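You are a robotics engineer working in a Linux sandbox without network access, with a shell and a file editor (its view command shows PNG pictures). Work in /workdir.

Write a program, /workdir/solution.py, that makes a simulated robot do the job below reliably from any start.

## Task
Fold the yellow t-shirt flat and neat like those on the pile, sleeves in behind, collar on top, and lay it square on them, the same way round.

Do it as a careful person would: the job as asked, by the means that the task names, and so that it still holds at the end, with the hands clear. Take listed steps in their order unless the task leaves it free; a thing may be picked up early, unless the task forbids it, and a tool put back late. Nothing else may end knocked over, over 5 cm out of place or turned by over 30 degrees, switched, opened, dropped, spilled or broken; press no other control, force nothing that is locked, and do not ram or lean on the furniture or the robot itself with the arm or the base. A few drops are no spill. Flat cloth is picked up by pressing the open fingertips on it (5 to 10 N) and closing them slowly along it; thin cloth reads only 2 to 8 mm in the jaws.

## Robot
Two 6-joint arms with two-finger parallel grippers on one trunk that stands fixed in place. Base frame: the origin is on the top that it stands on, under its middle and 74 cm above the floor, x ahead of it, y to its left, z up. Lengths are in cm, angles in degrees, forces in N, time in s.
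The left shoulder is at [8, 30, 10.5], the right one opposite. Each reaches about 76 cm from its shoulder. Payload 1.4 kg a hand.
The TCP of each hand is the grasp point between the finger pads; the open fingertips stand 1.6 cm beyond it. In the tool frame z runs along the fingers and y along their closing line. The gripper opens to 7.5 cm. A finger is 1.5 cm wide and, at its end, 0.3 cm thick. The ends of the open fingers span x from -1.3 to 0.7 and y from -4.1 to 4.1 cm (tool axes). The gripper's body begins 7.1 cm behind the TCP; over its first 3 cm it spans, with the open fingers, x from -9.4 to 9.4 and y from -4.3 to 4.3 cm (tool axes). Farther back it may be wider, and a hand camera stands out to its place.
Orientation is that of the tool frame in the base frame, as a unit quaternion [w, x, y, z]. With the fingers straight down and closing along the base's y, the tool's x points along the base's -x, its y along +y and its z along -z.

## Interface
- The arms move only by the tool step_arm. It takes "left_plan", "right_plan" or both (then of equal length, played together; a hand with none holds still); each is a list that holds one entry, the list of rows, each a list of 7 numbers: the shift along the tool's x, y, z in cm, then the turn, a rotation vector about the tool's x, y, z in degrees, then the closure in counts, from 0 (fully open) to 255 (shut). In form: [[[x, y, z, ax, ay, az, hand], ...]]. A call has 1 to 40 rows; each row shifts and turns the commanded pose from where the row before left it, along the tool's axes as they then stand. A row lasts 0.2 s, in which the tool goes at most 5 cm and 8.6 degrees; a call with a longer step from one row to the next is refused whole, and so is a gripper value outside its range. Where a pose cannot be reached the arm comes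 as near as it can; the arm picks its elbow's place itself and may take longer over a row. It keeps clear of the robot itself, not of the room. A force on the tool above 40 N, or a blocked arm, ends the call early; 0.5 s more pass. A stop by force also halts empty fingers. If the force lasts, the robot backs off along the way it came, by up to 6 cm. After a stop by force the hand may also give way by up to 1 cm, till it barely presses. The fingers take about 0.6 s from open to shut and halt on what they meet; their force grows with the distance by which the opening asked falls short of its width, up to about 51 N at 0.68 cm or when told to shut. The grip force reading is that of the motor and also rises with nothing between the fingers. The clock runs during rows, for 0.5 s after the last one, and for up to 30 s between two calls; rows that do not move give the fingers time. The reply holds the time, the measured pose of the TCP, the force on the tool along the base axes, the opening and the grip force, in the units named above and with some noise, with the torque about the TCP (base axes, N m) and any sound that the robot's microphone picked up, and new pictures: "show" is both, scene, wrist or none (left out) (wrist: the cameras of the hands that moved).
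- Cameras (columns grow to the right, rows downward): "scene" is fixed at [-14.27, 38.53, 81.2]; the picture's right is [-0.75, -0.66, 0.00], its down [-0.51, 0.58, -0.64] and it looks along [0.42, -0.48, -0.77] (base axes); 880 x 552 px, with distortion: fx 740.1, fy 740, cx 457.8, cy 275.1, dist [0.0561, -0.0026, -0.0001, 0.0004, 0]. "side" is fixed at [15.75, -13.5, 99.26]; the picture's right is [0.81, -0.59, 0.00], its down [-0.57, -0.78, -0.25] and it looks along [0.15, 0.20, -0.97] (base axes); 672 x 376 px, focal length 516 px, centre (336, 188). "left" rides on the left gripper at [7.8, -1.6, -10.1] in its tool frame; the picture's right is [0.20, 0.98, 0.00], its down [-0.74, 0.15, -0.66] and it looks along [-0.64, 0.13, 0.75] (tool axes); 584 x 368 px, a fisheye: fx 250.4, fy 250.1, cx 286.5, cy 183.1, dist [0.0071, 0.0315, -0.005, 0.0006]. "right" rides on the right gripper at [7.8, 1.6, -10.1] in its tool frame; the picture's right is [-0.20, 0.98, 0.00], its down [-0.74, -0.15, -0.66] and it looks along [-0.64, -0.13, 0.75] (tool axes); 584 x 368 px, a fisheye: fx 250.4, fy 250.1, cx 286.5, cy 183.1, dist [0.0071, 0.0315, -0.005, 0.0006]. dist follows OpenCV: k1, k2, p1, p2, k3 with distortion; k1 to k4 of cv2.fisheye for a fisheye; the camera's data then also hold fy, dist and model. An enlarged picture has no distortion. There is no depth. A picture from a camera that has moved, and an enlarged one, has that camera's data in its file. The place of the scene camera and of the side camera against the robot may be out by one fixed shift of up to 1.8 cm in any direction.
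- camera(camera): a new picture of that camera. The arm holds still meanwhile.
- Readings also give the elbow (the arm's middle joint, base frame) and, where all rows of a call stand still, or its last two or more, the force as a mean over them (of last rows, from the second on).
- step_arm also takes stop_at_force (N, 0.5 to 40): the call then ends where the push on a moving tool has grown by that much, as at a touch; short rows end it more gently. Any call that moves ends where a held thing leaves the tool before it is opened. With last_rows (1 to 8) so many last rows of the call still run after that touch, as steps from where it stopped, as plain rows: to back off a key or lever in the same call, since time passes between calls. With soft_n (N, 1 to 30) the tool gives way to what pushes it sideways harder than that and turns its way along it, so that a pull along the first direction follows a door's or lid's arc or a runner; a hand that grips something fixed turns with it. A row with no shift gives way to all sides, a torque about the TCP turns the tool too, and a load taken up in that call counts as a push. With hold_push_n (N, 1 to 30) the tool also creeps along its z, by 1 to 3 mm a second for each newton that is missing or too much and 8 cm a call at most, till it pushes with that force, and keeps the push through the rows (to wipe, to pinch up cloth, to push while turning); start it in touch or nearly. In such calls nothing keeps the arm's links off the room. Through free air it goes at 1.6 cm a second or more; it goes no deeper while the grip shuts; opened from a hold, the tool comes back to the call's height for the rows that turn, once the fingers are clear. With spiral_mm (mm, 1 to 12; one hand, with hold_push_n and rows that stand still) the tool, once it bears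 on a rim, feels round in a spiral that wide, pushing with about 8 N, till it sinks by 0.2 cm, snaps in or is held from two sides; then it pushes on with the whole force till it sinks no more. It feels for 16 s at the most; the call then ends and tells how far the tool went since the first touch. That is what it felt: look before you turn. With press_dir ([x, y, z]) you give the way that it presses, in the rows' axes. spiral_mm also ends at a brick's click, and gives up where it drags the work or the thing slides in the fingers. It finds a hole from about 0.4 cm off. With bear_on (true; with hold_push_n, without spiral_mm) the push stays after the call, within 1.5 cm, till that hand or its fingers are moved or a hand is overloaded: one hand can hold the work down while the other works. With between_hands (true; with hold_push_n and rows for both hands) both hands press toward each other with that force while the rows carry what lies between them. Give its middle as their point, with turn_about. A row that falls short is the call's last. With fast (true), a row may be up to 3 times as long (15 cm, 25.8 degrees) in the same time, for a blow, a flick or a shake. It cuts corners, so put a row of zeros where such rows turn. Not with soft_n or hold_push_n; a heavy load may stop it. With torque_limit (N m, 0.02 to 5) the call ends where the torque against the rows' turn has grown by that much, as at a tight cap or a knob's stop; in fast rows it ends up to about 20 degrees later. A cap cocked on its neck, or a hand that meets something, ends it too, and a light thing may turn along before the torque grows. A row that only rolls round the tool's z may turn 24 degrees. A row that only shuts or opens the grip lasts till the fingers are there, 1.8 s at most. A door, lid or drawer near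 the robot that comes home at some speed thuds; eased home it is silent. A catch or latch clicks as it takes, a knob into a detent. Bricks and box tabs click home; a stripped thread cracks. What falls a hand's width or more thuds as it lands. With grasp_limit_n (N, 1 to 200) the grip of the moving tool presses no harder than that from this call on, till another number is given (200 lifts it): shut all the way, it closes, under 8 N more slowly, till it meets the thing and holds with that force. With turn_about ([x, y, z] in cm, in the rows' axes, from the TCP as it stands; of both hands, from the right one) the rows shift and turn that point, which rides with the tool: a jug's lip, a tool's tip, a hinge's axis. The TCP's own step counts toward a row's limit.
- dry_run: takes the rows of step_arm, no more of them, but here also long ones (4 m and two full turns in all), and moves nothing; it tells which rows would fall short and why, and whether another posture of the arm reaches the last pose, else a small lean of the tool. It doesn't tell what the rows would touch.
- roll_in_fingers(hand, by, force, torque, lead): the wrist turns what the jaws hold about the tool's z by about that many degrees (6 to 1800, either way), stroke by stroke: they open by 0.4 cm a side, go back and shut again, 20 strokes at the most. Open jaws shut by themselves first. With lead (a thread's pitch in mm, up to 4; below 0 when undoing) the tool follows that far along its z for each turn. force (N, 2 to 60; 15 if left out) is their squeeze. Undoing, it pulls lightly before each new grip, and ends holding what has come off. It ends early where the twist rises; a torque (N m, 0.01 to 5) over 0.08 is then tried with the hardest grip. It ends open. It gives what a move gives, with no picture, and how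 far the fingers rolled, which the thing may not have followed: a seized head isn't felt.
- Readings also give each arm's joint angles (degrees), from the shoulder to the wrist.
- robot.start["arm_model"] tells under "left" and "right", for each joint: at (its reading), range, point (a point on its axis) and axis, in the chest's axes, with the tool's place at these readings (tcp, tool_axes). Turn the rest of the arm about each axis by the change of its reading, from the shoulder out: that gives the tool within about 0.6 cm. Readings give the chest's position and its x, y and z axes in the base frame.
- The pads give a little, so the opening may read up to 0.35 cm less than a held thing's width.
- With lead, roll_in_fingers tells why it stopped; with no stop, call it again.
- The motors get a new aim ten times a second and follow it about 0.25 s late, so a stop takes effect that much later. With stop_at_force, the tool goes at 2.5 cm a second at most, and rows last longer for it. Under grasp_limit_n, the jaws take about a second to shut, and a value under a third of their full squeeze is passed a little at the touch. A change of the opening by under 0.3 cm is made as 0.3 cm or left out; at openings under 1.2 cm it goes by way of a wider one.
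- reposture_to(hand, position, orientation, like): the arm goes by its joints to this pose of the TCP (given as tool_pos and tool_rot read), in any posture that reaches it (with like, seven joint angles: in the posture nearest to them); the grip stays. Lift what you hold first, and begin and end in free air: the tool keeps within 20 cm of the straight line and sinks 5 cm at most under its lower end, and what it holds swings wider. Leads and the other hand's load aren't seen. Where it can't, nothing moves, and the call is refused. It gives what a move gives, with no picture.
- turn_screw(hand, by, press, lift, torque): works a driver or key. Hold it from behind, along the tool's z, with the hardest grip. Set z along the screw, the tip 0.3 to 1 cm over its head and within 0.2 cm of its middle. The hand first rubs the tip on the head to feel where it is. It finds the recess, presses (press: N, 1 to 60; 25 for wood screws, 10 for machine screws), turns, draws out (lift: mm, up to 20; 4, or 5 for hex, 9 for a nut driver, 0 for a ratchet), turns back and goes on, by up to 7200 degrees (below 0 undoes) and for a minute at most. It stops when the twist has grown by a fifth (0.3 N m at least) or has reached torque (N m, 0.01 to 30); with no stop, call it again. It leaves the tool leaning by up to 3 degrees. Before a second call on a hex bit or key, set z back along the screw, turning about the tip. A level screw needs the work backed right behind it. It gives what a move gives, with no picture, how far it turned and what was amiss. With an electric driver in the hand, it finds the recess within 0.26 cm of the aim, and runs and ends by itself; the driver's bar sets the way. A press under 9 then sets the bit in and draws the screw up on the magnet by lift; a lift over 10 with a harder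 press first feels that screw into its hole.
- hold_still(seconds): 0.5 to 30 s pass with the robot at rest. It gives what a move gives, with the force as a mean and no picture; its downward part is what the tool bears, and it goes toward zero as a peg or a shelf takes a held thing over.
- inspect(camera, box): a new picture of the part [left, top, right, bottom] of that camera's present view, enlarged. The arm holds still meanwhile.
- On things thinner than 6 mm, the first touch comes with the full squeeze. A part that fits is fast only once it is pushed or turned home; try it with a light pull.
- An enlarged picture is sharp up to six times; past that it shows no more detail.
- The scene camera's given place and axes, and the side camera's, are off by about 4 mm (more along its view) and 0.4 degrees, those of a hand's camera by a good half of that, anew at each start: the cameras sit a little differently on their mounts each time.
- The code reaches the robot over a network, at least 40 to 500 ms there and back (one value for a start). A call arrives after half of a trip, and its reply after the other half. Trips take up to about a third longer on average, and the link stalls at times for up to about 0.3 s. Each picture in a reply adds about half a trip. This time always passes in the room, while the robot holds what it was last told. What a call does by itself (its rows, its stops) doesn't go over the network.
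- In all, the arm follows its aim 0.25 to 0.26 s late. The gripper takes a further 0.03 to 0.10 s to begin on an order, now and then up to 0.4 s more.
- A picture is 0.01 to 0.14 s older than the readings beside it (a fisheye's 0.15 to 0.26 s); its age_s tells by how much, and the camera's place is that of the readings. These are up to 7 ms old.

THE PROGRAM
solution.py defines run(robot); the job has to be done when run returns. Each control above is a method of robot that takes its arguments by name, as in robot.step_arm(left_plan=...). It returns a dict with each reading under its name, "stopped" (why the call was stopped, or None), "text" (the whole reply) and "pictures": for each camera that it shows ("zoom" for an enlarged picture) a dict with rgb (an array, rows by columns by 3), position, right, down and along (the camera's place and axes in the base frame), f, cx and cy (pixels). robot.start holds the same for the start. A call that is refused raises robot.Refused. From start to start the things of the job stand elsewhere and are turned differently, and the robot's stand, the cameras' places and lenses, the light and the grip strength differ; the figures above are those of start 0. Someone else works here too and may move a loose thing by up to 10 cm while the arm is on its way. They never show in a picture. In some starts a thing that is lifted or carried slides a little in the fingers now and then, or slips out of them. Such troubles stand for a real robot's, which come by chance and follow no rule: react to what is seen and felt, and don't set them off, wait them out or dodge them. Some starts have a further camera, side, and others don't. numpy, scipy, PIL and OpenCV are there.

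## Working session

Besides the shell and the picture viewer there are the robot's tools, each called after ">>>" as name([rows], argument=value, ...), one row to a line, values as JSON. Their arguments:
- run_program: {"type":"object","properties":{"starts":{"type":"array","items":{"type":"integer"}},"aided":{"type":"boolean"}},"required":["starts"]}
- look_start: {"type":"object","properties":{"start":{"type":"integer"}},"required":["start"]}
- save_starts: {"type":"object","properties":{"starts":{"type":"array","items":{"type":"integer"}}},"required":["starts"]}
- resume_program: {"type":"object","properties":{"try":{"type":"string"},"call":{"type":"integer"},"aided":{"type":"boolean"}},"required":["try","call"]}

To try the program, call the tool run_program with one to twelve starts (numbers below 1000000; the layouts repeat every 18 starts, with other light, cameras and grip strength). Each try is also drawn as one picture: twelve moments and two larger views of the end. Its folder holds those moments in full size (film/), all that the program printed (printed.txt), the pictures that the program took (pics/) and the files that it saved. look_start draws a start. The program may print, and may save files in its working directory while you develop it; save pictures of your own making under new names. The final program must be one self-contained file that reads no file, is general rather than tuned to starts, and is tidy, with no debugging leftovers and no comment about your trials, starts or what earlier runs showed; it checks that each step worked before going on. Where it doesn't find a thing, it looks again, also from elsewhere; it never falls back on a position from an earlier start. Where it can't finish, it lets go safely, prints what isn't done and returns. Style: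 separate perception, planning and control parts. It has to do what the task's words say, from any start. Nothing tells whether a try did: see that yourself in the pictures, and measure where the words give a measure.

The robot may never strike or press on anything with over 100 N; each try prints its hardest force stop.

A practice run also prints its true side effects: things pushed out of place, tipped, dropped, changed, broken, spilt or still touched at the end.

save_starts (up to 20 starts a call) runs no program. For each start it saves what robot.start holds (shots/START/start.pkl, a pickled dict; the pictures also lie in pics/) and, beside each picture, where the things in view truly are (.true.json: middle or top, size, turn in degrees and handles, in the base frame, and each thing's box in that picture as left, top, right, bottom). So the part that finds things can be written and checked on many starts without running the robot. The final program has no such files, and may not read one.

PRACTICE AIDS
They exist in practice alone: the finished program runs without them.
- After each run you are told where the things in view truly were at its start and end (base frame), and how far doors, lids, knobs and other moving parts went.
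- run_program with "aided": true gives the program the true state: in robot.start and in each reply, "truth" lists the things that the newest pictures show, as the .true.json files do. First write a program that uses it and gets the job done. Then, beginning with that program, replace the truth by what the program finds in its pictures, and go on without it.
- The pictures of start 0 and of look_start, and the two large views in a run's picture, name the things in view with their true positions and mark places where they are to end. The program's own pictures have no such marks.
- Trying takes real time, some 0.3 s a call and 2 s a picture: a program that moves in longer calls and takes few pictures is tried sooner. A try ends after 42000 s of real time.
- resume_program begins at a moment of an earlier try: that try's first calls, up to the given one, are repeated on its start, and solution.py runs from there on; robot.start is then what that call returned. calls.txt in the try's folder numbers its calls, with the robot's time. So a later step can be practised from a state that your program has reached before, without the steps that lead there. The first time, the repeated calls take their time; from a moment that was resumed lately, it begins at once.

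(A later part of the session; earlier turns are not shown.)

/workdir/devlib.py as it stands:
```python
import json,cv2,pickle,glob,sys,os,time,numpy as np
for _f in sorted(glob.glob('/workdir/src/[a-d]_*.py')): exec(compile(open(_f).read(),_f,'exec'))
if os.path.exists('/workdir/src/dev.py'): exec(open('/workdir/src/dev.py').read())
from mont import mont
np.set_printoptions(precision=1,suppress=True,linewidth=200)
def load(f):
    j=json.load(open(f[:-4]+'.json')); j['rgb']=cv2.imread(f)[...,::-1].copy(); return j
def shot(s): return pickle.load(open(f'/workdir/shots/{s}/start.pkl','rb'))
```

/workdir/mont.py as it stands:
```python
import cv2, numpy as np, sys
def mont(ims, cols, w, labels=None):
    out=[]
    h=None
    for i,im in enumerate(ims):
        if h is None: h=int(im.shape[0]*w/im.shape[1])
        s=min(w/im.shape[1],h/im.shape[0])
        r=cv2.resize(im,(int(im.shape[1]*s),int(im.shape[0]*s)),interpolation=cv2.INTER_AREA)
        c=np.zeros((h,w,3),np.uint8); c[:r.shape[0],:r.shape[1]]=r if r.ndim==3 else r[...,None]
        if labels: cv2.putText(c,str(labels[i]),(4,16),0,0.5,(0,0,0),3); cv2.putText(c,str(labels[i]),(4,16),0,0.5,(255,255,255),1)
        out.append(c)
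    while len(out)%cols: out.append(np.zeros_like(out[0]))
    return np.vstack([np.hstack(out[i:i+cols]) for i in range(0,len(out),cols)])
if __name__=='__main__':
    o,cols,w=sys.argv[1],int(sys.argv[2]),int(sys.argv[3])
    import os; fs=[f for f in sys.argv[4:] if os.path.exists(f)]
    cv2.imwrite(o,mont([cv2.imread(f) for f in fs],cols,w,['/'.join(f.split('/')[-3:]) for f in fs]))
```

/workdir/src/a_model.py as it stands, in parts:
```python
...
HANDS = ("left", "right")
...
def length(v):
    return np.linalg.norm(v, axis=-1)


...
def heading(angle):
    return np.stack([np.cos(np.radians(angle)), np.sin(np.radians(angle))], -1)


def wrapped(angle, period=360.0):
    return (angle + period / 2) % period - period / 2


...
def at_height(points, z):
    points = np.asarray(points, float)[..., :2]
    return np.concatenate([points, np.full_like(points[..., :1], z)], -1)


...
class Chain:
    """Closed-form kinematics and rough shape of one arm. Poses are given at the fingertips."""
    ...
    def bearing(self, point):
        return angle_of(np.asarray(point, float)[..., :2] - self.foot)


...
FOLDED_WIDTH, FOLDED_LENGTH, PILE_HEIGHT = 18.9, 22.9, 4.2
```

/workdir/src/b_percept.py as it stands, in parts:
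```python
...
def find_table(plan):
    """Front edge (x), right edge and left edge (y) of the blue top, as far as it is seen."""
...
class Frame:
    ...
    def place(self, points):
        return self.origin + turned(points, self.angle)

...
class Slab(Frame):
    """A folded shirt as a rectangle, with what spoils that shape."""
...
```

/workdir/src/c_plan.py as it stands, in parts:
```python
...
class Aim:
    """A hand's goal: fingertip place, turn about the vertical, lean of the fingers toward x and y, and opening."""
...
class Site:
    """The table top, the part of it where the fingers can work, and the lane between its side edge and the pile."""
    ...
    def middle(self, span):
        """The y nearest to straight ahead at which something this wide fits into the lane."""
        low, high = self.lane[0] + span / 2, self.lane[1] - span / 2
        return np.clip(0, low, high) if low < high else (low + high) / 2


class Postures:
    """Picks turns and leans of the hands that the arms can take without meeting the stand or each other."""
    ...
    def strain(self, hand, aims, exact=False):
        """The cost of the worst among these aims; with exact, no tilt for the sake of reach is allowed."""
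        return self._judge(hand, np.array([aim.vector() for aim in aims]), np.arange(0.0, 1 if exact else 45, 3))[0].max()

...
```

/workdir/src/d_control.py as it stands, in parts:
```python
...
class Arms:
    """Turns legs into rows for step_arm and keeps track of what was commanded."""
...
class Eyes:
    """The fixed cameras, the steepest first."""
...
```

View /workdir/tmp/a.jpg

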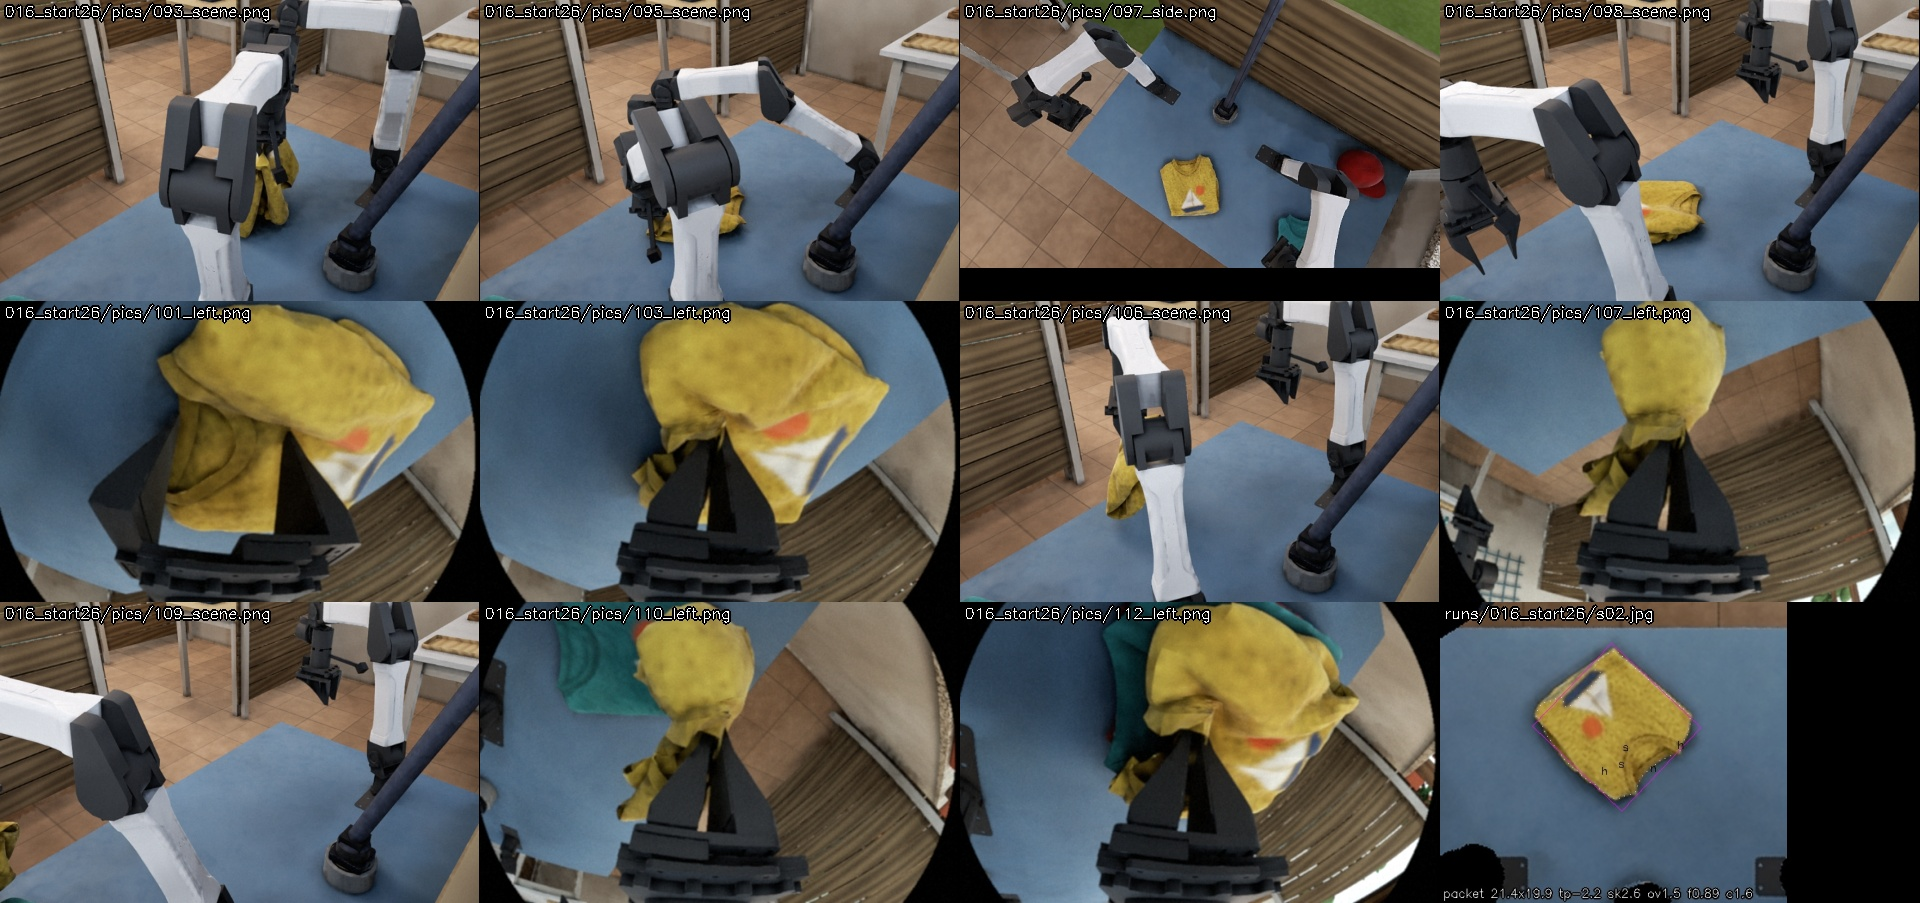

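```bash
cd /workdir && ls runs/016_start26/film; python - <<'E'
import cv2,numpy as np
d='runs/016_start26/'
f=cv2.imread(d+'film.png'); 
ims=[f[600:,640:], cv2.imread(d+'pics/093_scene.png')[250:460,370:560], cv2.imread(d+'pics/098_scene.png')[310:470,340:520], cv2.imread(d+'pics/097_side.png')[190:330,250:400]]
cv2.imwrite('tmp/a.jpg',np.hstack([cv2.resize(x,(int(x.shape[1]*420/x.shape[0]),420),interpolation=cv2.INTER_CUBIC) for x in ims]))
E
grep "out of reach" runs/016_start26/log.txt | cut -c1-250
```

```text
00_114s.png
01_118s.png
02_118s.png
03_126s.png
04_128s.png
05_132s.png
06_132s.png
07_136s.png
08_144s.png
09_144s.png
10_149s.png
11_154s.png
t=154.2 rows 12 sim 2.1 real 26  left hand out of reach, approached as far as the arm can: row 7 (row 7: the arm would meet the robot's body; short by 0.3 cm and 5.0 degrees)
```

View /workdir/tmp/a.jpg

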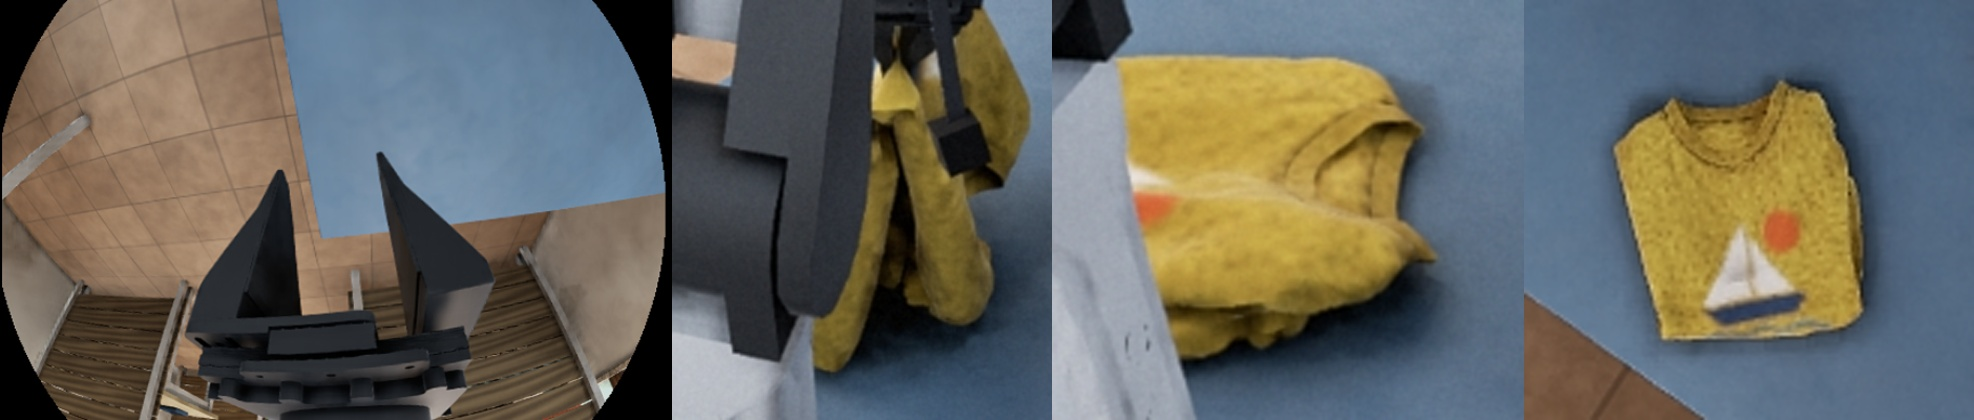

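```bash
cd /workdir && cat >> devlib.py <<'E'
def truth(i):
    T=[json.load(open(f)) for f in glob.glob(f'/workdir/shots/{i}/pics/*.true.json')]
    return [t for j in T for t in (j if isinstance(j,list) else j.get('things',j))]
def layout(i):
    st=shot(i); t=[t for t in truth(i) if 'teal' in t['name']][0]
    a=t['yaw']-90; pile=Slab(np.array(t['centre'][:2])-FOLDED_LENGTH/2*heading(a),a)
    ch={h:Chain(h,st['arm_model'][h],np.array(st['chest position'])) for h in HANDS}
    f=f'/workdir/tmp/edges{i}.json'
    if not os.path.exists(f):
        class R: start=st
        arms=Arms(R); json.dump([float(v) for v in find_table(Eyes(R,arms).first)],open(f,'w'))
    site=Site(json.load(open(f)),pile)
    return pile,site,Postures(ch,site)
E
cat > tmp/t.py <<'E'
exec(open('devlib.py').read())
for i in range(18):
    pile,site,P=layout(i); h='left' if pile.middle()[1]>0 else 'right'; ch=P.chains[h]
    out=f'{i:2d} front {site.front:.0f} lane {np.array(site.lane).round()} {pile.middle()} a{pile.angle:.0f} r0={length(pile.origin-ch.foot):.0f}'
    for q in (90,-90):
        b=ch.bearing(pile.place([7,0])); yaw=b+wrapped(pile.angle+q-b); out+=f' | roll {yaw-b:.0f}:'
        for x,z in ((21,22),(15,16),(7,5.4),(3,6.5),(0,6.5),(-3,6.5),(3,11)):
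            ok=[s for s in range(-45,61,15) if P.strain(h,[Aim(at_height(pile.place([x,0]),z),yaw,tuple(s*heading(pile.angle)))],True)<np.inf]
            out+=f' {ok[0]}..{ok[-1]}' if ok else ' -'
    print(out)
E
python tmp/t.py
```

```text
 0 front 50 lane [-32.  32.] [24.  51.3] a-3 r0=23 | roll 29: 30..60 15..60 -30..60 -30..60 -45..60 -45..60 -15..60 | roll -151: - - - - - - -
 1 front 50 lane [-32.  20.] [29.3 37.1] a7 r0=13 | roll 78: 15..60 15..60 -30..45 -30..30 -30..0 - 0..45 | roll -102: 15..60 15..45 -30..30 -15..15 -15..-15 - 0..15
 2 front 45 lane [-32.  32.] [22.6 55.8] a-11 r0=29 | roll 14: 30..60 15..60 -30..45 -45..60 -45..45 -45..45 -30..45 | roll -166: - - - - - - -
 3 front 44 lane [-32.  32.] [25.7 53.1] a25 r0=20 | roll 61: 30..60 15..60 -15..60 -15..60 -30..45 -30..30 -15..60 | roll -119: 15..60 15..60 -15..15 -15..0 -30..-15 -30..-15 0..0
 4 front 50 lane [-32.  21.] [29.6 41.6] a-29 r0=22 | roll 26: 30..60 15..60 -30..45 -45..60 -45..60 -45..60 -15..60 | roll -154: - - - - - - -
 5 front 45 lane [-32.  32.] [18.  56.5] a-8 r0=28 | roll 8: 45..60 15..60 -45..60 -45..45 -45..45 -45..30 -30..30 | roll -172: - - - - - - -
 6 front 51 lane [-32.  32.] [22.9 51.5] a21 r0=18 | roll 54: 30..60 15..60 -30..45 -30..45 -30..30 -30..15 -15..45 | roll -126: 15..60 15..60 -30..-15 -30..-15 -30..-30 -30..-30 -
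 7 front 45 lane [-32.  30.] [14.  50.5] a-25 r0=25 | roll -15: - - -45..45 -45..30 -45..30 -45..15 -45..15 | roll 165: - - - - - - -
 8 front 50 lane [-32.  31.] [29.6 50.5] a21 r0=21 | roll 67: 30..60 15..60 -15..60 -15..60 -15..45 -30..45 0..60 | roll -113: 30..60 15..60 -15..45 -15..30 -15..15 -30..0 0..30
 9 front 55 lane [-32.  32.] [  7.5 -55.1] a-175 r0=27 | roll -9: - 15..15 -45..45 -45..30 -45..30 -45..30 -45..15 | roll 171: - - - - - - -
10 front 45 lane [-32.  29.] [24.9 44.8] a3 r0=16 | roll 48: 30..60 15..60 -30..45 -30..30 -30..15 -45..0 -15..30 | roll -132: 15..60 15..15 -30..-15 -30..-30 -30..-30 - -
11 front 45 lane [-32.  19.] [26.5 34.2] a1 r0=10 | roll 77: 15..60 15..60 -30..30 -30..0 - - 0..15 | roll -103: 15..60 15..45 -30..15 -15..-15 - - 0..0
12 front 46 lane [-32.  32.] [17.7 57.3] a9 r0=26 | roll 24: 30..60 15..60 -30..60 -30..60 -45..60 -45..45 -15..60 | roll -156: - - - - - - -
13 front 50 lane [-32.  16.] [30.  35.5] a20 r0=13 | roll 99: 15..60 15..60 -30..30 -15..15 -15..0 - 0..30 | roll -81: 15..60 15..60 -30..45 -15..30 -30..0 - 0..45
14 front 50 lane [-32.  32.] [21.2 49.9] a13 r0=18 | roll 43: 30..60 15..60 -30..45 -30..30 -30..15 -45..15 -15..45 | roll -137: 15..60 - -30..-30 - - - -
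15 front 45 lane [-32.  31.] [24.2 48.2] a9 r0=18 | roll 47: 30..60 15..60 -30..45 -30..30 -30..15 -45..15 -15..45 | roll -133: 15..60 - -30..-15 -30..-30 - - -
16 front 50 lane [-32.  21.] [28.2 37.3] a-5 r0=14 | roll 62: 15..60 15..60 -30..45 -30..30 -30..15 -30..0 -15..30 | roll -118: 15..60 15..60 -30..15 -30..0 -30..-15 - 0..0
17 front 45 lane [-32.  32.] [24.7 54.4] a22 r0=22 | roll 55: 30..60 15..60 -15..60 -15..60 -30..45 -30..30 -15..60 | roll -125: 30..60 15..60 -15..-15 -15..-15 -30..-30 -30..-30 -
```

```bash
cd /workdir && ls && wc -l src/*.py exp/*.py && cat build.py && cat src/a_model.py
```

```text
build.py
dev
devlib.py
ed.py
exp
fake.py
mont.py
pics
replan.py
runs
shots
show.sh
solution.py
src
stages.py
start0
steps.py
tmp
troubles.py
zooms.py
  219 src/a_model.py
  296 src/b_percept.py
  393 src/c_plan.py
  366 src/d_control.py
   67 src/dev.py
    8 exp/a.py
   25 exp/base.py
  112 exp/lib.py
 1486 total
import glob,sys
src=''.join(open(f).read()+'\n' for f in sorted(glob.glob('/workdir/src/[a-d]_*.py')))
if 'final' in sys.argv:
    src=''.join(l for l in src.splitlines(True) if not l.rstrip().endswith('# dev')).rstrip()+'\n'
else:
    src+=open('/workdir/src/dev.py').read()
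    for a in sys.argv[1:]: src+=open(a).read()
open('/workdir/solution.py','w').write(src)
"""Spread out the yellow t-shirt, fold it like those on the pile and lay it on them.

Lengths are in cm and angles in degrees, in the robot's base frame. The file has four parts:
models (robot, cameras, shirt), perception, planning and control.
"""
import itertools
from dataclasses import dataclass, replace

import cv2
import numpy as np
from scipy import ndimage, optimize
from scipy.spatial import cKDTree
from scipy.spatial.transform import Rotation

# ======================================================================================
# Models
# ======================================================================================

HANDS = ("left", "right")
SIDE = {"left": 1, "right": -1}
UP = np.array([0.0, 0.0, 1.0])
FINGERS_DOWN = np.diag([-1.0, 1.0, -1.0])
TIP_IN_TOOL = np.array([-0.3, 0.0, 1.6])
FULL_GAP = 7.5

# Upright parts of the stand (x, y, height, radius), and the plates under the arms.
POSTS = np.array([[0, 0, 3, 5.8], [0, 0, 70, 2.5], [6, 30, 10, 6.0], [6, -30, 10, 6.0]])
POLE_LEAN = 0.16
PLATE_X, PLATE_Y = (2.4, 9.6), (20.0, 40.0)

# Balls (x, y, z, radius) that enclose the left hand's fingers, body and camera, in the tool frame.
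FINGER_BALLS = 4
HAND_BALLS = np.array([[-0.3, 2.5, -0.5, 1.8], [-0.3, -2.5, -0.5, 1.8], [-2.5, 3, -5.2, 2.8], [-2.5, -3, -5.2, 2.8],
                       [-4.4, 2.8, -8.4, 3.6], [-4.4, -2.8, -8.4, 3.6], [-4.4, 0, -13, 3.4],
                       [2.5, -0.9, -11.6, 1.6], [8.8, -1.7, -11.4, 2.2]])


def length(v):
    return np.linalg.norm(v, axis=-1)


def unit(v):
    return np.asarray(v, float) / np.maximum(length(v), 1e-9)[..., None]


def angle_of(v):
    return np.degrees(np.arctan2(v[..., 1], v[..., 0]))


def heading(angle):
    return np.stack([np.cos(np.radians(angle)), np.sin(np.radians(angle))], -1)


def wrapped(angle, period=360.0):
    return (angle + period / 2) % period - period / 2


def turned(points, angle):
    """Plane points turned about the origin."""
    points = np.asarray(points, float)
    return points[..., :1] * heading(angle) + points[..., 1:2] * heading(angle + 90)


def at_height(points, z):
    points = np.asarray(points, float)[..., :2]
    return np.concatenate([points, np.full_like(points[..., :1], z)], -1)


def matrix_of(quaternion):
    return Rotation.from_quat(np.roll(quaternion, -1)).as_matrix()


def resampled(line, step):
    """Points at even steps along a polyline."""
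    line = np.asarray(line, float)
    run = np.r_[0, np.cumsum(length(np.diff(line, axis=0)))]
    count = max(int(round(run[-1] / step)), 2)
    stops = (np.arange(count) + 0.5) * run[-1] / count
    return np.stack([np.interp(stops, run, column) for column in line.T], -1)


class Chain:
    """Closed-form kinematics and rough shape of one arm. Poses are given at the fingertips."""

    def __init__(self, hand, model, chest):
        live = [i for i, axis in enumerate(model["axis"]) if np.any(axis)]
        point, axis = np.array(model["point"])[live] + chest, unit(np.array(model["axis"])[live])
        tool = Rotation.from_matrix(np.array(model["tool_axes"]).T).as_matrix()
        tip = np.array(model["tcp"]) + chest + tool @ TIP_IN_TOOL
        wrist = point[5] + axis[5] * ((point[4] - point[5]) @ axis[5])
        self.range = np.array(model["range"])[live]
        self.foot = point[0, :2]
        self.shoulder = length((point[1] - point[0])[:2]), point[1, 2]
        self.links = length(np.diff([*point[1:4], wrist], axis=0))
        self.wrist_in_tool = tool.T @ (wrist - tip)
        self.hand_balls = HAND_BALLS[:, :3] * [1, SIDE[hand], 1] - TIP_IN_TOOL
        self.radii = np.r_[HAND_BALLS[:, 3], 3.8, 4.0, 4.4, 3.8, 3.8, 4.4, 5.5, 3.8, 3.8, 3.8, 4.2]
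        self.sign = np.sign([axis[0, 2], 1, 1, 1, np.cross(axis[4], tool[:, 2]) @ axis[3], -axis[5] @ tool[:, 2]])
        self.zero = np.array(model["at"])[live] - self._solve(tip, tool)[0]

    def _solve(self, tip, rot):
        """Joint angles and the places of the joints from wrist to shoulder; NaN where out of reach."""
        wrist = tip + rot @ self.wrist_in_tool
        flat = wrist[..., :2] - self.foot
        out = at_height(unit(flat), 0.0)
        along = rot[..., 2]
        pitch = np.arctan2((along * out).sum(-1), along[..., 2]) % (2 * np.pi)
        swing = np.arcsin(np.clip(along[..., 1] * out[..., 0] - along[..., 0] * out[..., 1], -1, 1))

        def ray(tilt):
            return out * np.sin(tilt)[..., None] + UP * np.cos(tilt)[..., None]

        hinge = ray(pitch + np.pi / 2)
        roll = np.arctan2((rot[..., 1] * hinge).sum(-1), (rot[..., 0] * hinge).sum(-1))
        a, b, c = self.links
        r = length(flat) - self.shoulder[0] - c * np.sin(pitch)
        z = wrist[..., 2] - self.shoulder[1] - c * np.cos(pitch)
        with np.errstate(invalid="ignore"):
            elbow = np.arccos((r * r + z * z - a * a - b * b) / (2 * a * b))
        upper = np.arctan2(r, z) - np.arctan2(b * np.sin(elbow), a + b * np.cos(elbow))
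        angles = np.stack([np.arctan2(flat[..., 1], flat[..., 0]), upper, elbow, pitch - upper - elbow, swing, roll], -1)
        shoulder = at_height(self.foot, self.shoulder[1]) + self.shoulder[0] * out
        places = wrist, wrist - 5.5 * hinge, wrist - c * ray(pitch), shoulder + a * ray(upper), shoulder
        return np.degrees(angles) * self.sign, places, ray(upper + elbow - np.pi / 2)

    def slack(self, tip, rot):
        """Degrees left to the nearest joint limit; negative where a pose is out of reach."""
        angles = self._solve(tip, rot)[0]
        room = np.minimum(angles + self.zero - self.range[:, 0], self.range[:, 1] - angles - self.zero).min(-1)
        return np.nan_to_num(np.minimum(room, (angles[..., 2] - 14) / 3), nan=-99.0)

    def balls(self, tip, rot):
        """Centres of the balls that enclose hand and arm."""
        _, (wrist, motor, end, elbow, shoulder), crest = self._solve(tip, rot)
        links = (end, elbow + 5 * crest), (elbow, shoulder)
        arm = [wrist, motor] + [a + share * (b - a) for a, b in links for share in (0, 0.25, 0.5, 0.75)] + [shoulder]
        hand = tip[..., None, :] + self.hand_balls @ np.swapaxes(rot, -1, -2)
        return np.concatenate([hand, np.stack(arm, -2)], -2)

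    def clearance(self, balls):
        """Least gap of hand and forearm to the stand, and of the hand to its own upper arm."""
        hand, free = len(HAND_BALLS), len(self.radii) - 4
        offset = balls[..., :free, None, :] - POSTS[:, :3]
        offset[..., 2] = np.maximum(offset[..., 2], 0)
        stand = length(offset) - POSTS[:, 3] - self.radii[:free, None]
        own = length(balls[..., :hand, None, :] - balls[..., None, free:, :]) - self.radii[:hand, None] - self.radii[free:]
        return np.minimum(stand.min((-2, -1)), own.min((-2, -1)))

    def bearing(self, point):
        return angle_of(np.asarray(point, float)[..., :2] - self.foot)


class View:
    """One picture with its camera."""

    def __init__(self, picture, shift=0.0):
        self.rgb = picture["rgb"]
        self.pos = np.array(picture["position"], float) + shift
        self.axes = np.array([picture["right"], picture["down"], picture["along"]], float)
        self.focal = np.array([picture["f"], picture.get("fy", picture["f"])], float)
        self.centre = np.array([picture["cx"], picture["cy"]], float)
        self.dist = np.array(picture.get("dist", np.zeros(5)), float)
        self.fisheye = picture.get("model") == "fisheye"

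    def project(self, points):
        """Pixels of points in space; far outside the picture for points out of view."""
        d = (np.asarray(points, float) - self.pos) @ self.axes.T
        k = self.dist
        if self.fisheye:
            r = np.maximum(length(d[..., :2]), 1e-9)
            a = np.arctan2(r, d[..., 2])
            a2 = a * a
            xy = d[..., :2] * (a * (1 + a2 * (k[0] + a2 * (k[1] + a2 * (k[2] + a2 * k[3])))) / r)[..., None]
            ahead = a < 1.0
        else:
            x, y = np.moveaxis(d[..., :2] / np.maximum(d[..., 2:], 1), -1, 0)
            r2 = np.minimum(x * x + y * y, 4)
            s = 1 + r2 * (k[0] + r2 * (k[1] + r2 * k[4]))
            xy = np.stack([x * s + 2 * k[2] * x * y + k[3] * (r2 + 2 * x * x),
                           y * s + k[2] * (r2 + 2 * y * y) + 2 * k[3] * x * y], -1)
            ahead = d[..., 2] > 1
        return np.where(ahead[..., None], xy * self.focal + self.centre, -1e4)

    def on_plane(self, pixels, z):
        """Where the rays through these pixels meet the level plane at height z."""
        pixels = np.asarray(pixels, float)
        camera = np.array([[self.focal[0], 0, self.centre[0]], [0, self.focal[1], self.centre[1]], [0, 0, 1]])
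        undistort = cv2.fisheye.undistortPoints if self.fisheye else cv2.undistortPoints
        rays = at_height(undistort(pixels.reshape(-1, 1, 2), camera, self.dist).reshape(pixels.shape), 1.0) @ self.axes
        return (self.pos + rays * (z - self.pos[2]) / np.minimum(rays[..., 2:], -1e-3))[..., :2]


class Pattern:
    """The flat shirt: x runs from the collar down to the hem, y across from the middle."""
    LENGTH = 43.2
    NECK, SLEEVE_TIP, CUFF_END, ARMPIT, HEM = (0.0, 5.1), (11.0, 25.1), (19.1, 19.7), (17.6, 16.2), (LENGTH, 16.2)
    MIDDLE = np.array([LENGTH / 2, 0.0])
    PRINT = np.array([17.0, 0.0])

    def __init__(self):
        half = [[self.HEM, self.ARMPIT], [self.ARMPIT, self.CUFF_END], [self.CUFF_END, self.SLEEVE_TIP],
                [self.SLEEVE_TIP, (4.4, 13.5), (1.7, 6.9), self.NECK]]
        mirrored = [np.array(edge[::-1]) * [1, -1] for edge in half[::-1]]
        hem = [mirrored[-1][-1], self.HEM]
        neck = [self.NECK, (1.0, 2.8), (1.2, 0.0), (1.0, -2.8), mirrored[0][0]]
        edges = [resampled(edge, 1.0) for edge in [hem, *half, neck, *mirrored]]
        self.points = np.concatenate(edges)
        self.normals = np.concatenate([turned(unit(np.gradient(edge, axis=0)), -90) for edge in edges])
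        self.edge = np.concatenate([np.full(len(edge), i) for i, edge in enumerate(edges)])
        self.corners = np.flatnonzero(self.edge != np.roll(self.edge, 1))
        self.tree = cKDTree(self.points)

    def contains(self, points):
        nearest = self.tree.query(points)[1]
        return ((points - self.points[nearest]) * self.normals[nearest]).sum(-1) < 0.5


PATTERN = Pattern()
FOLDED_WIDTH, FOLDED_LENGTH, PILE_HEIGHT = 18.9, 22.9, 4.2
```

```bash
cd /workdir && cat src/b_percept.py
```

```text
# ======================================================================================
# Perception
# ======================================================================================

CELL = 0.25
GRID_ORIGIN = np.array([-20.0, -85.0])
GRID = GRID_ORIGIN + CELL * np.moveaxis(np.indices((340, 680)), 0, -1)
TABLE_TINT = 0.78, 1.21


def sampled(image, pixels):
    pixels = np.asarray(pixels, np.float32)
    rows = pixels.reshape(-1, pixels.shape[-2], 2)
    return cv2.remap(image, rows[..., 0], rows[..., 1], cv2.INTER_LINEAR).reshape(pixels.shape[:-1] + image.shape[2:])


def on_grid(layer, points):
    """Values of a plan-view layer at points of the table plane."""
    cells = np.clip(np.rint((np.asarray(points)[..., :2] - GRID_ORIGIN) / CELL).astype(int), 0, np.array(layer.shape[:2]) - 1)
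    return layer[cells[..., 0], cells[..., 1]]


def grown(mask, by):
    """The mask widened by so many cm, or narrowed if that is negative."""
    disc = cv2.getStructuringElement(cv2.MORPH_ELLIPSE, (2 * int(round(abs(by) / CELL)) + 1,) * 2)
    return (cv2.dilate if by > 0 else cv2.erode)(mask.astype(np.uint8), disc) > 0


def largest_patch(mask):
    labels, count = ndimage.label(mask)
    return labels == 1 + np.argmax(np.bincount(labels.ravel())[1:]) if count else mask


def area_of(mask):
    return np.count_nonzero(mask) * CELL ** 2


def balanced(rgb):
    """The picture without its colour cast, judged by the blue table."""
    r, g, b = (rgb[::4, ::4].reshape(-1, 3).astype(np.float32) + 4).T
    table = (r > 0.64 * g) & (r < 0.95 * g) & (b > g) & (b < 1.5 * g) & (b > 1.2 * r) & (g > 45) & (b < 250)
    if table.sum() < 200:
        return rgb
    gain = [TABLE_TINT[0] / np.median(r[table] / g[table]), 1, TABLE_TINT[1] / np.median(b[table] / g[table])]
    return np.clip(rgb * np.float32(gain / np.max(gain)), 0, 255).astype(np.uint8)


class Colours:
    """Colour classes of a picture, from ratios that do not depend on its brightness."""

    def __init__(self, rgb):
        r, g, b = np.moveaxis(cv2.GaussianBlur(rgb.astype(np.float32), (0, 0), 0.7) + 4, -1, 0)
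        self.value = np.maximum(np.maximum(r, g), b)
        self.yellow = (b < 0.58 * g) & (g > 0.62 * r) & (g < 1.06 * r) & (r > 35)
        self.warm = (b < 0.85 * g) & (g > 0.55 * r) & (g < 1.1 * r) & (r > 30)
        self.orange = (g < 0.58 * r) & (b < 0.5 * r) & (r > 60)
        self.teal = (r < 0.65 * g) & (b < 1.14 * g) & (b > 0.72 * g) & (g > 30)
        self.blue = (b > 1.08 * g) & (g > 1.08 * r) & (b > 1.27 * r) & (b > 35)
        self.pale = (b > 0.78 * g) & (r > 0.85 * b) & (g > 0.8 * r)


def camera_shift(view):
    """How far a fixed camera truly stands from its given place, judged by the dark plates under the arms."""
    points, normals = [], []
    for side in (1, -1):
        for x in np.arange(PLATE_X[0] + 0.6, PLATE_X[1] - 0.5, 0.4):
            points += [(x, side * PLATE_Y[0]), (x, side * PLATE_Y[1])]
            normals += [(0, -side), (0, side)]
        for y in np.r_[PLATE_Y[0] + np.arange(0.6, 7, 0.6), PLATE_Y[1] - np.arange(0.6, 7, 0.6)]:
            points += [(PLATE_X[0], side * y), (PLATE_X[1], side * y)]
            normals += [(-1, 0), (1, 0)]
    points, normals = at_height(points, 0.2), at_height(normals, 0.0)
    rgb = view.rgb.astype(np.float32)
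    blue = cv2.GaussianBlur(np.maximum(rgb[..., 2] - rgb[..., 0], 0), (0, 0), 0.7)
    dark = cv2.GaussianBlur((rgb.max(-1) < 110).astype(np.float32), (0, 0), 0.7)
    best = np.zeros(3)
    for span, step, gap in ((3.0, 0.5, 0.5), (0.6, 0.15, 0.25)):
        axis = np.arange(-span, span + 1e-6, step)
        shifts = best + np.stack(np.meshgrid(axis, axis, axis), -1).reshape(-1, 3)
        inner = view.project(points - gap * normals - shifts[:, None])
        outer = view.project(points + gap * normals - shifts[:, None])
        score = (np.maximum(sampled(blue, outer) - sampled(blue, inner), 0) * sampled(dark, inner)).sum(1)
        best = shifts[np.argmax(score / max(score.max(), 1) - 0.004 * (shifts ** 2).sum(1))]
    return best


def unblocked(view, balls):
    """Picture mask that is 1 where none of the balls (x, y, z, radius) or the stand is in the way."""
    mask = np.ones(view.rgb.shape[:2], np.float32)
    stand = [(x - POLE_LEAN * z, y, z, 0.8 * radius) for x, y, top, radius in POSTS for z in np.arange(0, top + 1, 2.0)]
    for *centre, radius in [*balls, *stand]:
        depth = (centre - view.pos) @ view.axes[2]
        if depth > 1:
            pixel = view.project(centre)
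            cv2.circle(mask, (int(pixel[0]), int(pixel[1])), int((radius + 0.7) * view.focal[0] / depth), 0, -1)
    return mask


class PlanView:
    """The table from straight above, put together from several pictures; earlier ones take precedence."""

    def __init__(self, views, balls, z=0.4):
        self.rgb = np.zeros(GRID.shape[:2] + (3,), np.uint8)
        self.seen = np.zeros(GRID.shape[:2], bool)
        self.z = z
        for view in views:
            self.add(view, balls)

    def add(self, view, balls):
        pixels = view.project(at_height(GRID, self.z))
        new = (sampled(unblocked(view, balls), pixels) > 0.99) & ~self.seen
        self.rgb[new] = sampled(balanced(view.rgb), pixels)[new]
        self.seen |= new


def find_table(plan):
    """Front edge (x), right edge and left edge (y) of the blue top, as far as it is seen."""
    top = grown(grown(Colours(plan.rgb).blue & plan.seen, -1.5), 1.5)
    top &= largest_patch(grown(top, 12))
    edges = []
    for axis, way in ((0, 1), (1, -1), (1, 1)):
        ends = np.where(top, way * GRID[..., axis], -np.inf).max(axis)
        edges.append(way * np.sort(ends)[-int(8 / CELL)])
    return edges


@dataclass
class Outline:
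    """The shirt from above: its region, its rim (anticlockwise, in steps of RIM_STEP) and its print."""
    mask: np.ndarray
    rim: np.ndarray
    normals: np.ndarray
    sure: np.ndarray
    printed: np.ndarray

    def corners(self, reach=3.0):
        """Indices of the rim's outward corners, with the angle and the inward direction along the whole rim."""
        count = int(reach / RIM_STEP)
        back, ahead = np.roll(self.rim, count, 0) - self.rim, np.roll(self.rim, -count, 0) - self.rim
        angle = (angle_of(back) - angle_of(ahead)) % 360
        sharpest = angle == ndimage.minimum_filter1d(angle, 2 * count - 1, mode="wrap")
        return np.flatnonzero(sharpest & (angle < 155) & self.sure), angle, heading(angle_of(ahead) + angle / 2)


RIM_STEP = 0.5


def find_shirt(plan, table):
    """The outline of the yellow shirt on the table (a mask), or None."""
    colours = Colours(plan.rgb)
    core = grown(grown(colours.yellow & plan.seen & table, -0.25), 0.25)
    core &= largest_patch(grown(core, 1.5))
    if area_of(core) < 60:
        return None
    core = ndimage.binary_propagation(core, mask=colours.yellow & plan.seen & grown(table, 4))
    filled = ndimage.binary_fill_holes(core | (grown(core, 0.25) & colours.warm & table))
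    bright = colours.value > 0.75 * np.median(colours.value[core])
    ink = (colours.pale & bright | colours.orange) & plan.seen & grown(grown(filled, 4), -4)
    ink = grown(grown(ink, -0.25), 0.25) & grown(table, -0.5)
    mask = largest_patch(ndimage.binary_fill_holes(grown(grown(filled | ink, 0.25), -0.25)))
    contour = max(cv2.findContours(mask.astype(np.uint8), cv2.RETR_EXTERNAL, cv2.CHAIN_APPROX_NONE)[0], key=len)
    rim = ndimage.gaussian_filter1d(GRID_ORIGIN + CELL * contour[:, 0, ::-1], 1.2, axis=0, mode="wrap")
    rim = resampled(np.r_[rim, rim[:1]], RIM_STEP)
    normals = turned(unit(np.roll(rim, -2, 0) - np.roll(rim, 2, 0)), -90)
    printed = (ink | colours.blue) & grown(mask, -1.0)
    return Outline(mask, rim, normals, on_grid(grown(plan.seen, -0.75), rim), printed)


@dataclass
class Frame:
    """A shirt's own axes on the table: from the middle of its collar end, x runs down its length."""
    origin: np.ndarray
    angle: float

    def place(self, points):
        return self.origin + turned(points, self.angle)

    def local(self, points):
        return turned(np.asarray(points)[..., :2] - self.origin, -self.angle)


@dataclass
class Match(Frame):
    """A placing of the flat pattern on an outline; fit tells for each pattern point how well it lies on the rim."""
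    fit: np.ndarray
    score: float


def likely_placings(rim, normals, count=70):
    """Origins and angles of the pattern that many pairs of like-turned rim and pattern points vote for."""
    turn = angle_of(normals)[:, None] - angle_of(PATTERN.normals)
    corner = rim.min(0) - 35
    size = (rim.max(0) + 36 - corner).astype(int)
    found = []
    for angle in range(0, 360, 4):
        i, j = np.nonzero(np.abs(wrapped(turn - angle)) < 12)
        cells = np.rint(rim[i] - turned(PATTERN.points[j] - PATTERN.MIDDLE, angle) - corner).astype(int)
        weight = 1 / np.sqrt(np.bincount(PATTERN.edge))[PATTERN.edge[j]]
        votes = np.bincount(cells[:, 0] * size[1] + cells[:, 1], weight, size.prod()).reshape(size)
        votes = cv2.GaussianBlur(votes.astype(np.float32), (0, 0), 0.8)
        peaks = np.argwhere((votes == cv2.dilate(votes, np.ones((5, 5)))) & (votes > 0.75 * votes.max()))
        found += [(votes[tuple(p)], *(corner + p - turned(PATTERN.MIDDLE, angle)), angle) for p in peaks]
    found = np.array(sorted(found, reverse=True)[:count])
    return found[:, 1:3], found[:, 3]


def match_pattern(outline):
    """The distinct ways in which part of the flat pattern fits the outline, best first."""
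    rim, normals = outline.rim[outline.sure], outline.normals[outline.sure]
    tree = cKDTree(np.c_[rim, 3 * normals])
    origins, angles = likely_placings(rim, normals)
    for slack in (1.5, 1.2, 0.9, 0.7, 0.7, 0.7):
        arms, facing = turned(PATTERN.points, angles[:, None]), turned(PATTERN.normals, angles[:, None])
        gap, nearest = tree.query(np.concatenate([origins[:, None] + arms, 3 * facing], -1), distance_upper_bound=3)
        fit = np.exp(-0.5 * (gap / slack) ** 2)
        miss = ((rim[nearest % len(rim)] - origins[:, None] - arms) * facing).sum(-1)
        slope = np.concatenate([facing, (turned(arms, 90) * facing).sum(-1, keepdims=True)], -1)
        step = np.linalg.solve(np.einsum("kn,kni,knj->kij", fit, slope, slope) + np.diag([1, 1, 100]),
                               np.einsum("kn,kni->ki", fit * miss, slope)[..., None])[..., 0]
        origins, angles = origins + step[:, :2], angles + np.degrees(step[:, 2])
    cloth, ink = GRID[::6, ::6][outline.mask[::6, ::6]], GRID[outline.printed]
    matches = []
    for origin, angle, row in zip(origins, angles, np.minimum(1.25 * fit, 1)):
        match = Match(origin, angle, row, 0.0)
        edges = (np.sqrt(np.bincount(PATTERN.edge, row) + 1) - 1).sum()
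        corners = (row[PATTERN.corners - 2] * row[PATTERN.corners + 1]).sum()
        match.score = 2 * edges + 2 * corners + 8 * PATTERN.contains(match.local(cloth)).mean()
        if len(ink) > 50 and length(match.local(ink.mean(0)) - PATTERN.PRINT) < 5:
            match.score += 3
        matches.append(match)
    distinct = []
    for match in sorted(matches, key=lambda m: -m.score):
        if all(abs(wrapped(match.angle - m.angle)) > 15 or length(match.origin - m.origin) > 6 for m in distinct):
            distinct.append(match)
    return distinct


def local_shift(outline, frame, part, reach):
    """How far a part of the pattern (a mask of its points) has to be shifted, in the frame's axes, to lie on the rim."""
    axis = np.arange(-reach, reach + 0.01, 0.2)
    shifts = np.stack(np.meshgrid(axis, axis), -1).reshape(-1, 2)
    tree = cKDTree(np.c_[frame.local(outline.rim), turned(outline.normals, -frame.angle)])
    gaps = tree.query(np.c_[PATTERN.points, PATTERN.normals][part] + np.c_[shifts, 0 * shifts][:, None])[0]
    return shifts[np.argmin(np.minimum(gaps, 1.2).mean(1) + 0.01 * length(shifts))]


@dataclass
class Slab(Frame):
    """A folded shirt as a rectangle, with what spoils that shape."""
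    length: float = FOLDED_LENGTH
    width: float = FOLDED_WIDTH
    taper: float = 0.0
    skew: float = 0.0
    overhang: float = 0.0
    fill: float = 1.0
    collar: float = 0.0

    def middle(self):
        return self.place([self.length / 2, 0])

    def seen_along(self, turn):
        """The same rectangle with its x axis turned by 0 or a quarter turn."""
        along, across = (self.width, self.length) if turn else (self.length, self.width)
        return Slab(self.middle() - along / 2 * heading(self.angle + turn), self.angle + turn, along, across)

    def outside(self, points):
        """How far points lie outside the rectangle; negative inside it."""
        size = np.array([self.length, self.width])
        return (abs(self.local(points) - [self.length / 2, 0]) - size / 2).max(-1)


def median_line(x, y):
    """Slope and offset of a line through points, unmoved by a few strays."""
    i, j = np.nonzero(x[:, None] - x > 3)
    slope = np.median((y[i] - y[j]) / (x[i] - x[j])) if len(i) else 0.0
    return slope, np.median(y - slope * x)


def fit_slab(outline, angle):
    """The rectangle of a folded shirt whose length runs from the collar roughly in this direction."""
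    frame = Frame(GRID[outline.mask].mean(0), angle)
    for _ in range(3):
        (x, y), facing = frame.local(outline.rim).T, turned(outline.normals, -frame.angle)
        sides = [(side * facing[:, 1] > 0.8) & (side * y > 0) for side in (1, -1)]
        (left_slope, left), (right_slope, right) = (median_line(x[side], y[side]) for side in sides)
        frame = Frame(frame.place([0, (left + right) / 2]), frame.angle + np.degrees((left_slope + right_slope) / 2))
    end = (facing[:, 0] > 0.8) & (x > 0)
    skew, far = median_line(y[end], x[end])
    near = np.sort(x)[2]
    slab = Slab(frame.place([near, 0]), frame.angle, far - near, left - right)
    slab.taper, slab.skew = (left_slope - right_slope) * slab.length, skew * slab.width
    slab.overhang = slab.outside(outline.rim).max()
    slab.fill = outline.mask[slab.outside(GRID) < 0].mean()
    slab.collar = local_shift(outline, slab, length(PATTERN.points) < 7.5, 4.6)[1]
    return slab
```

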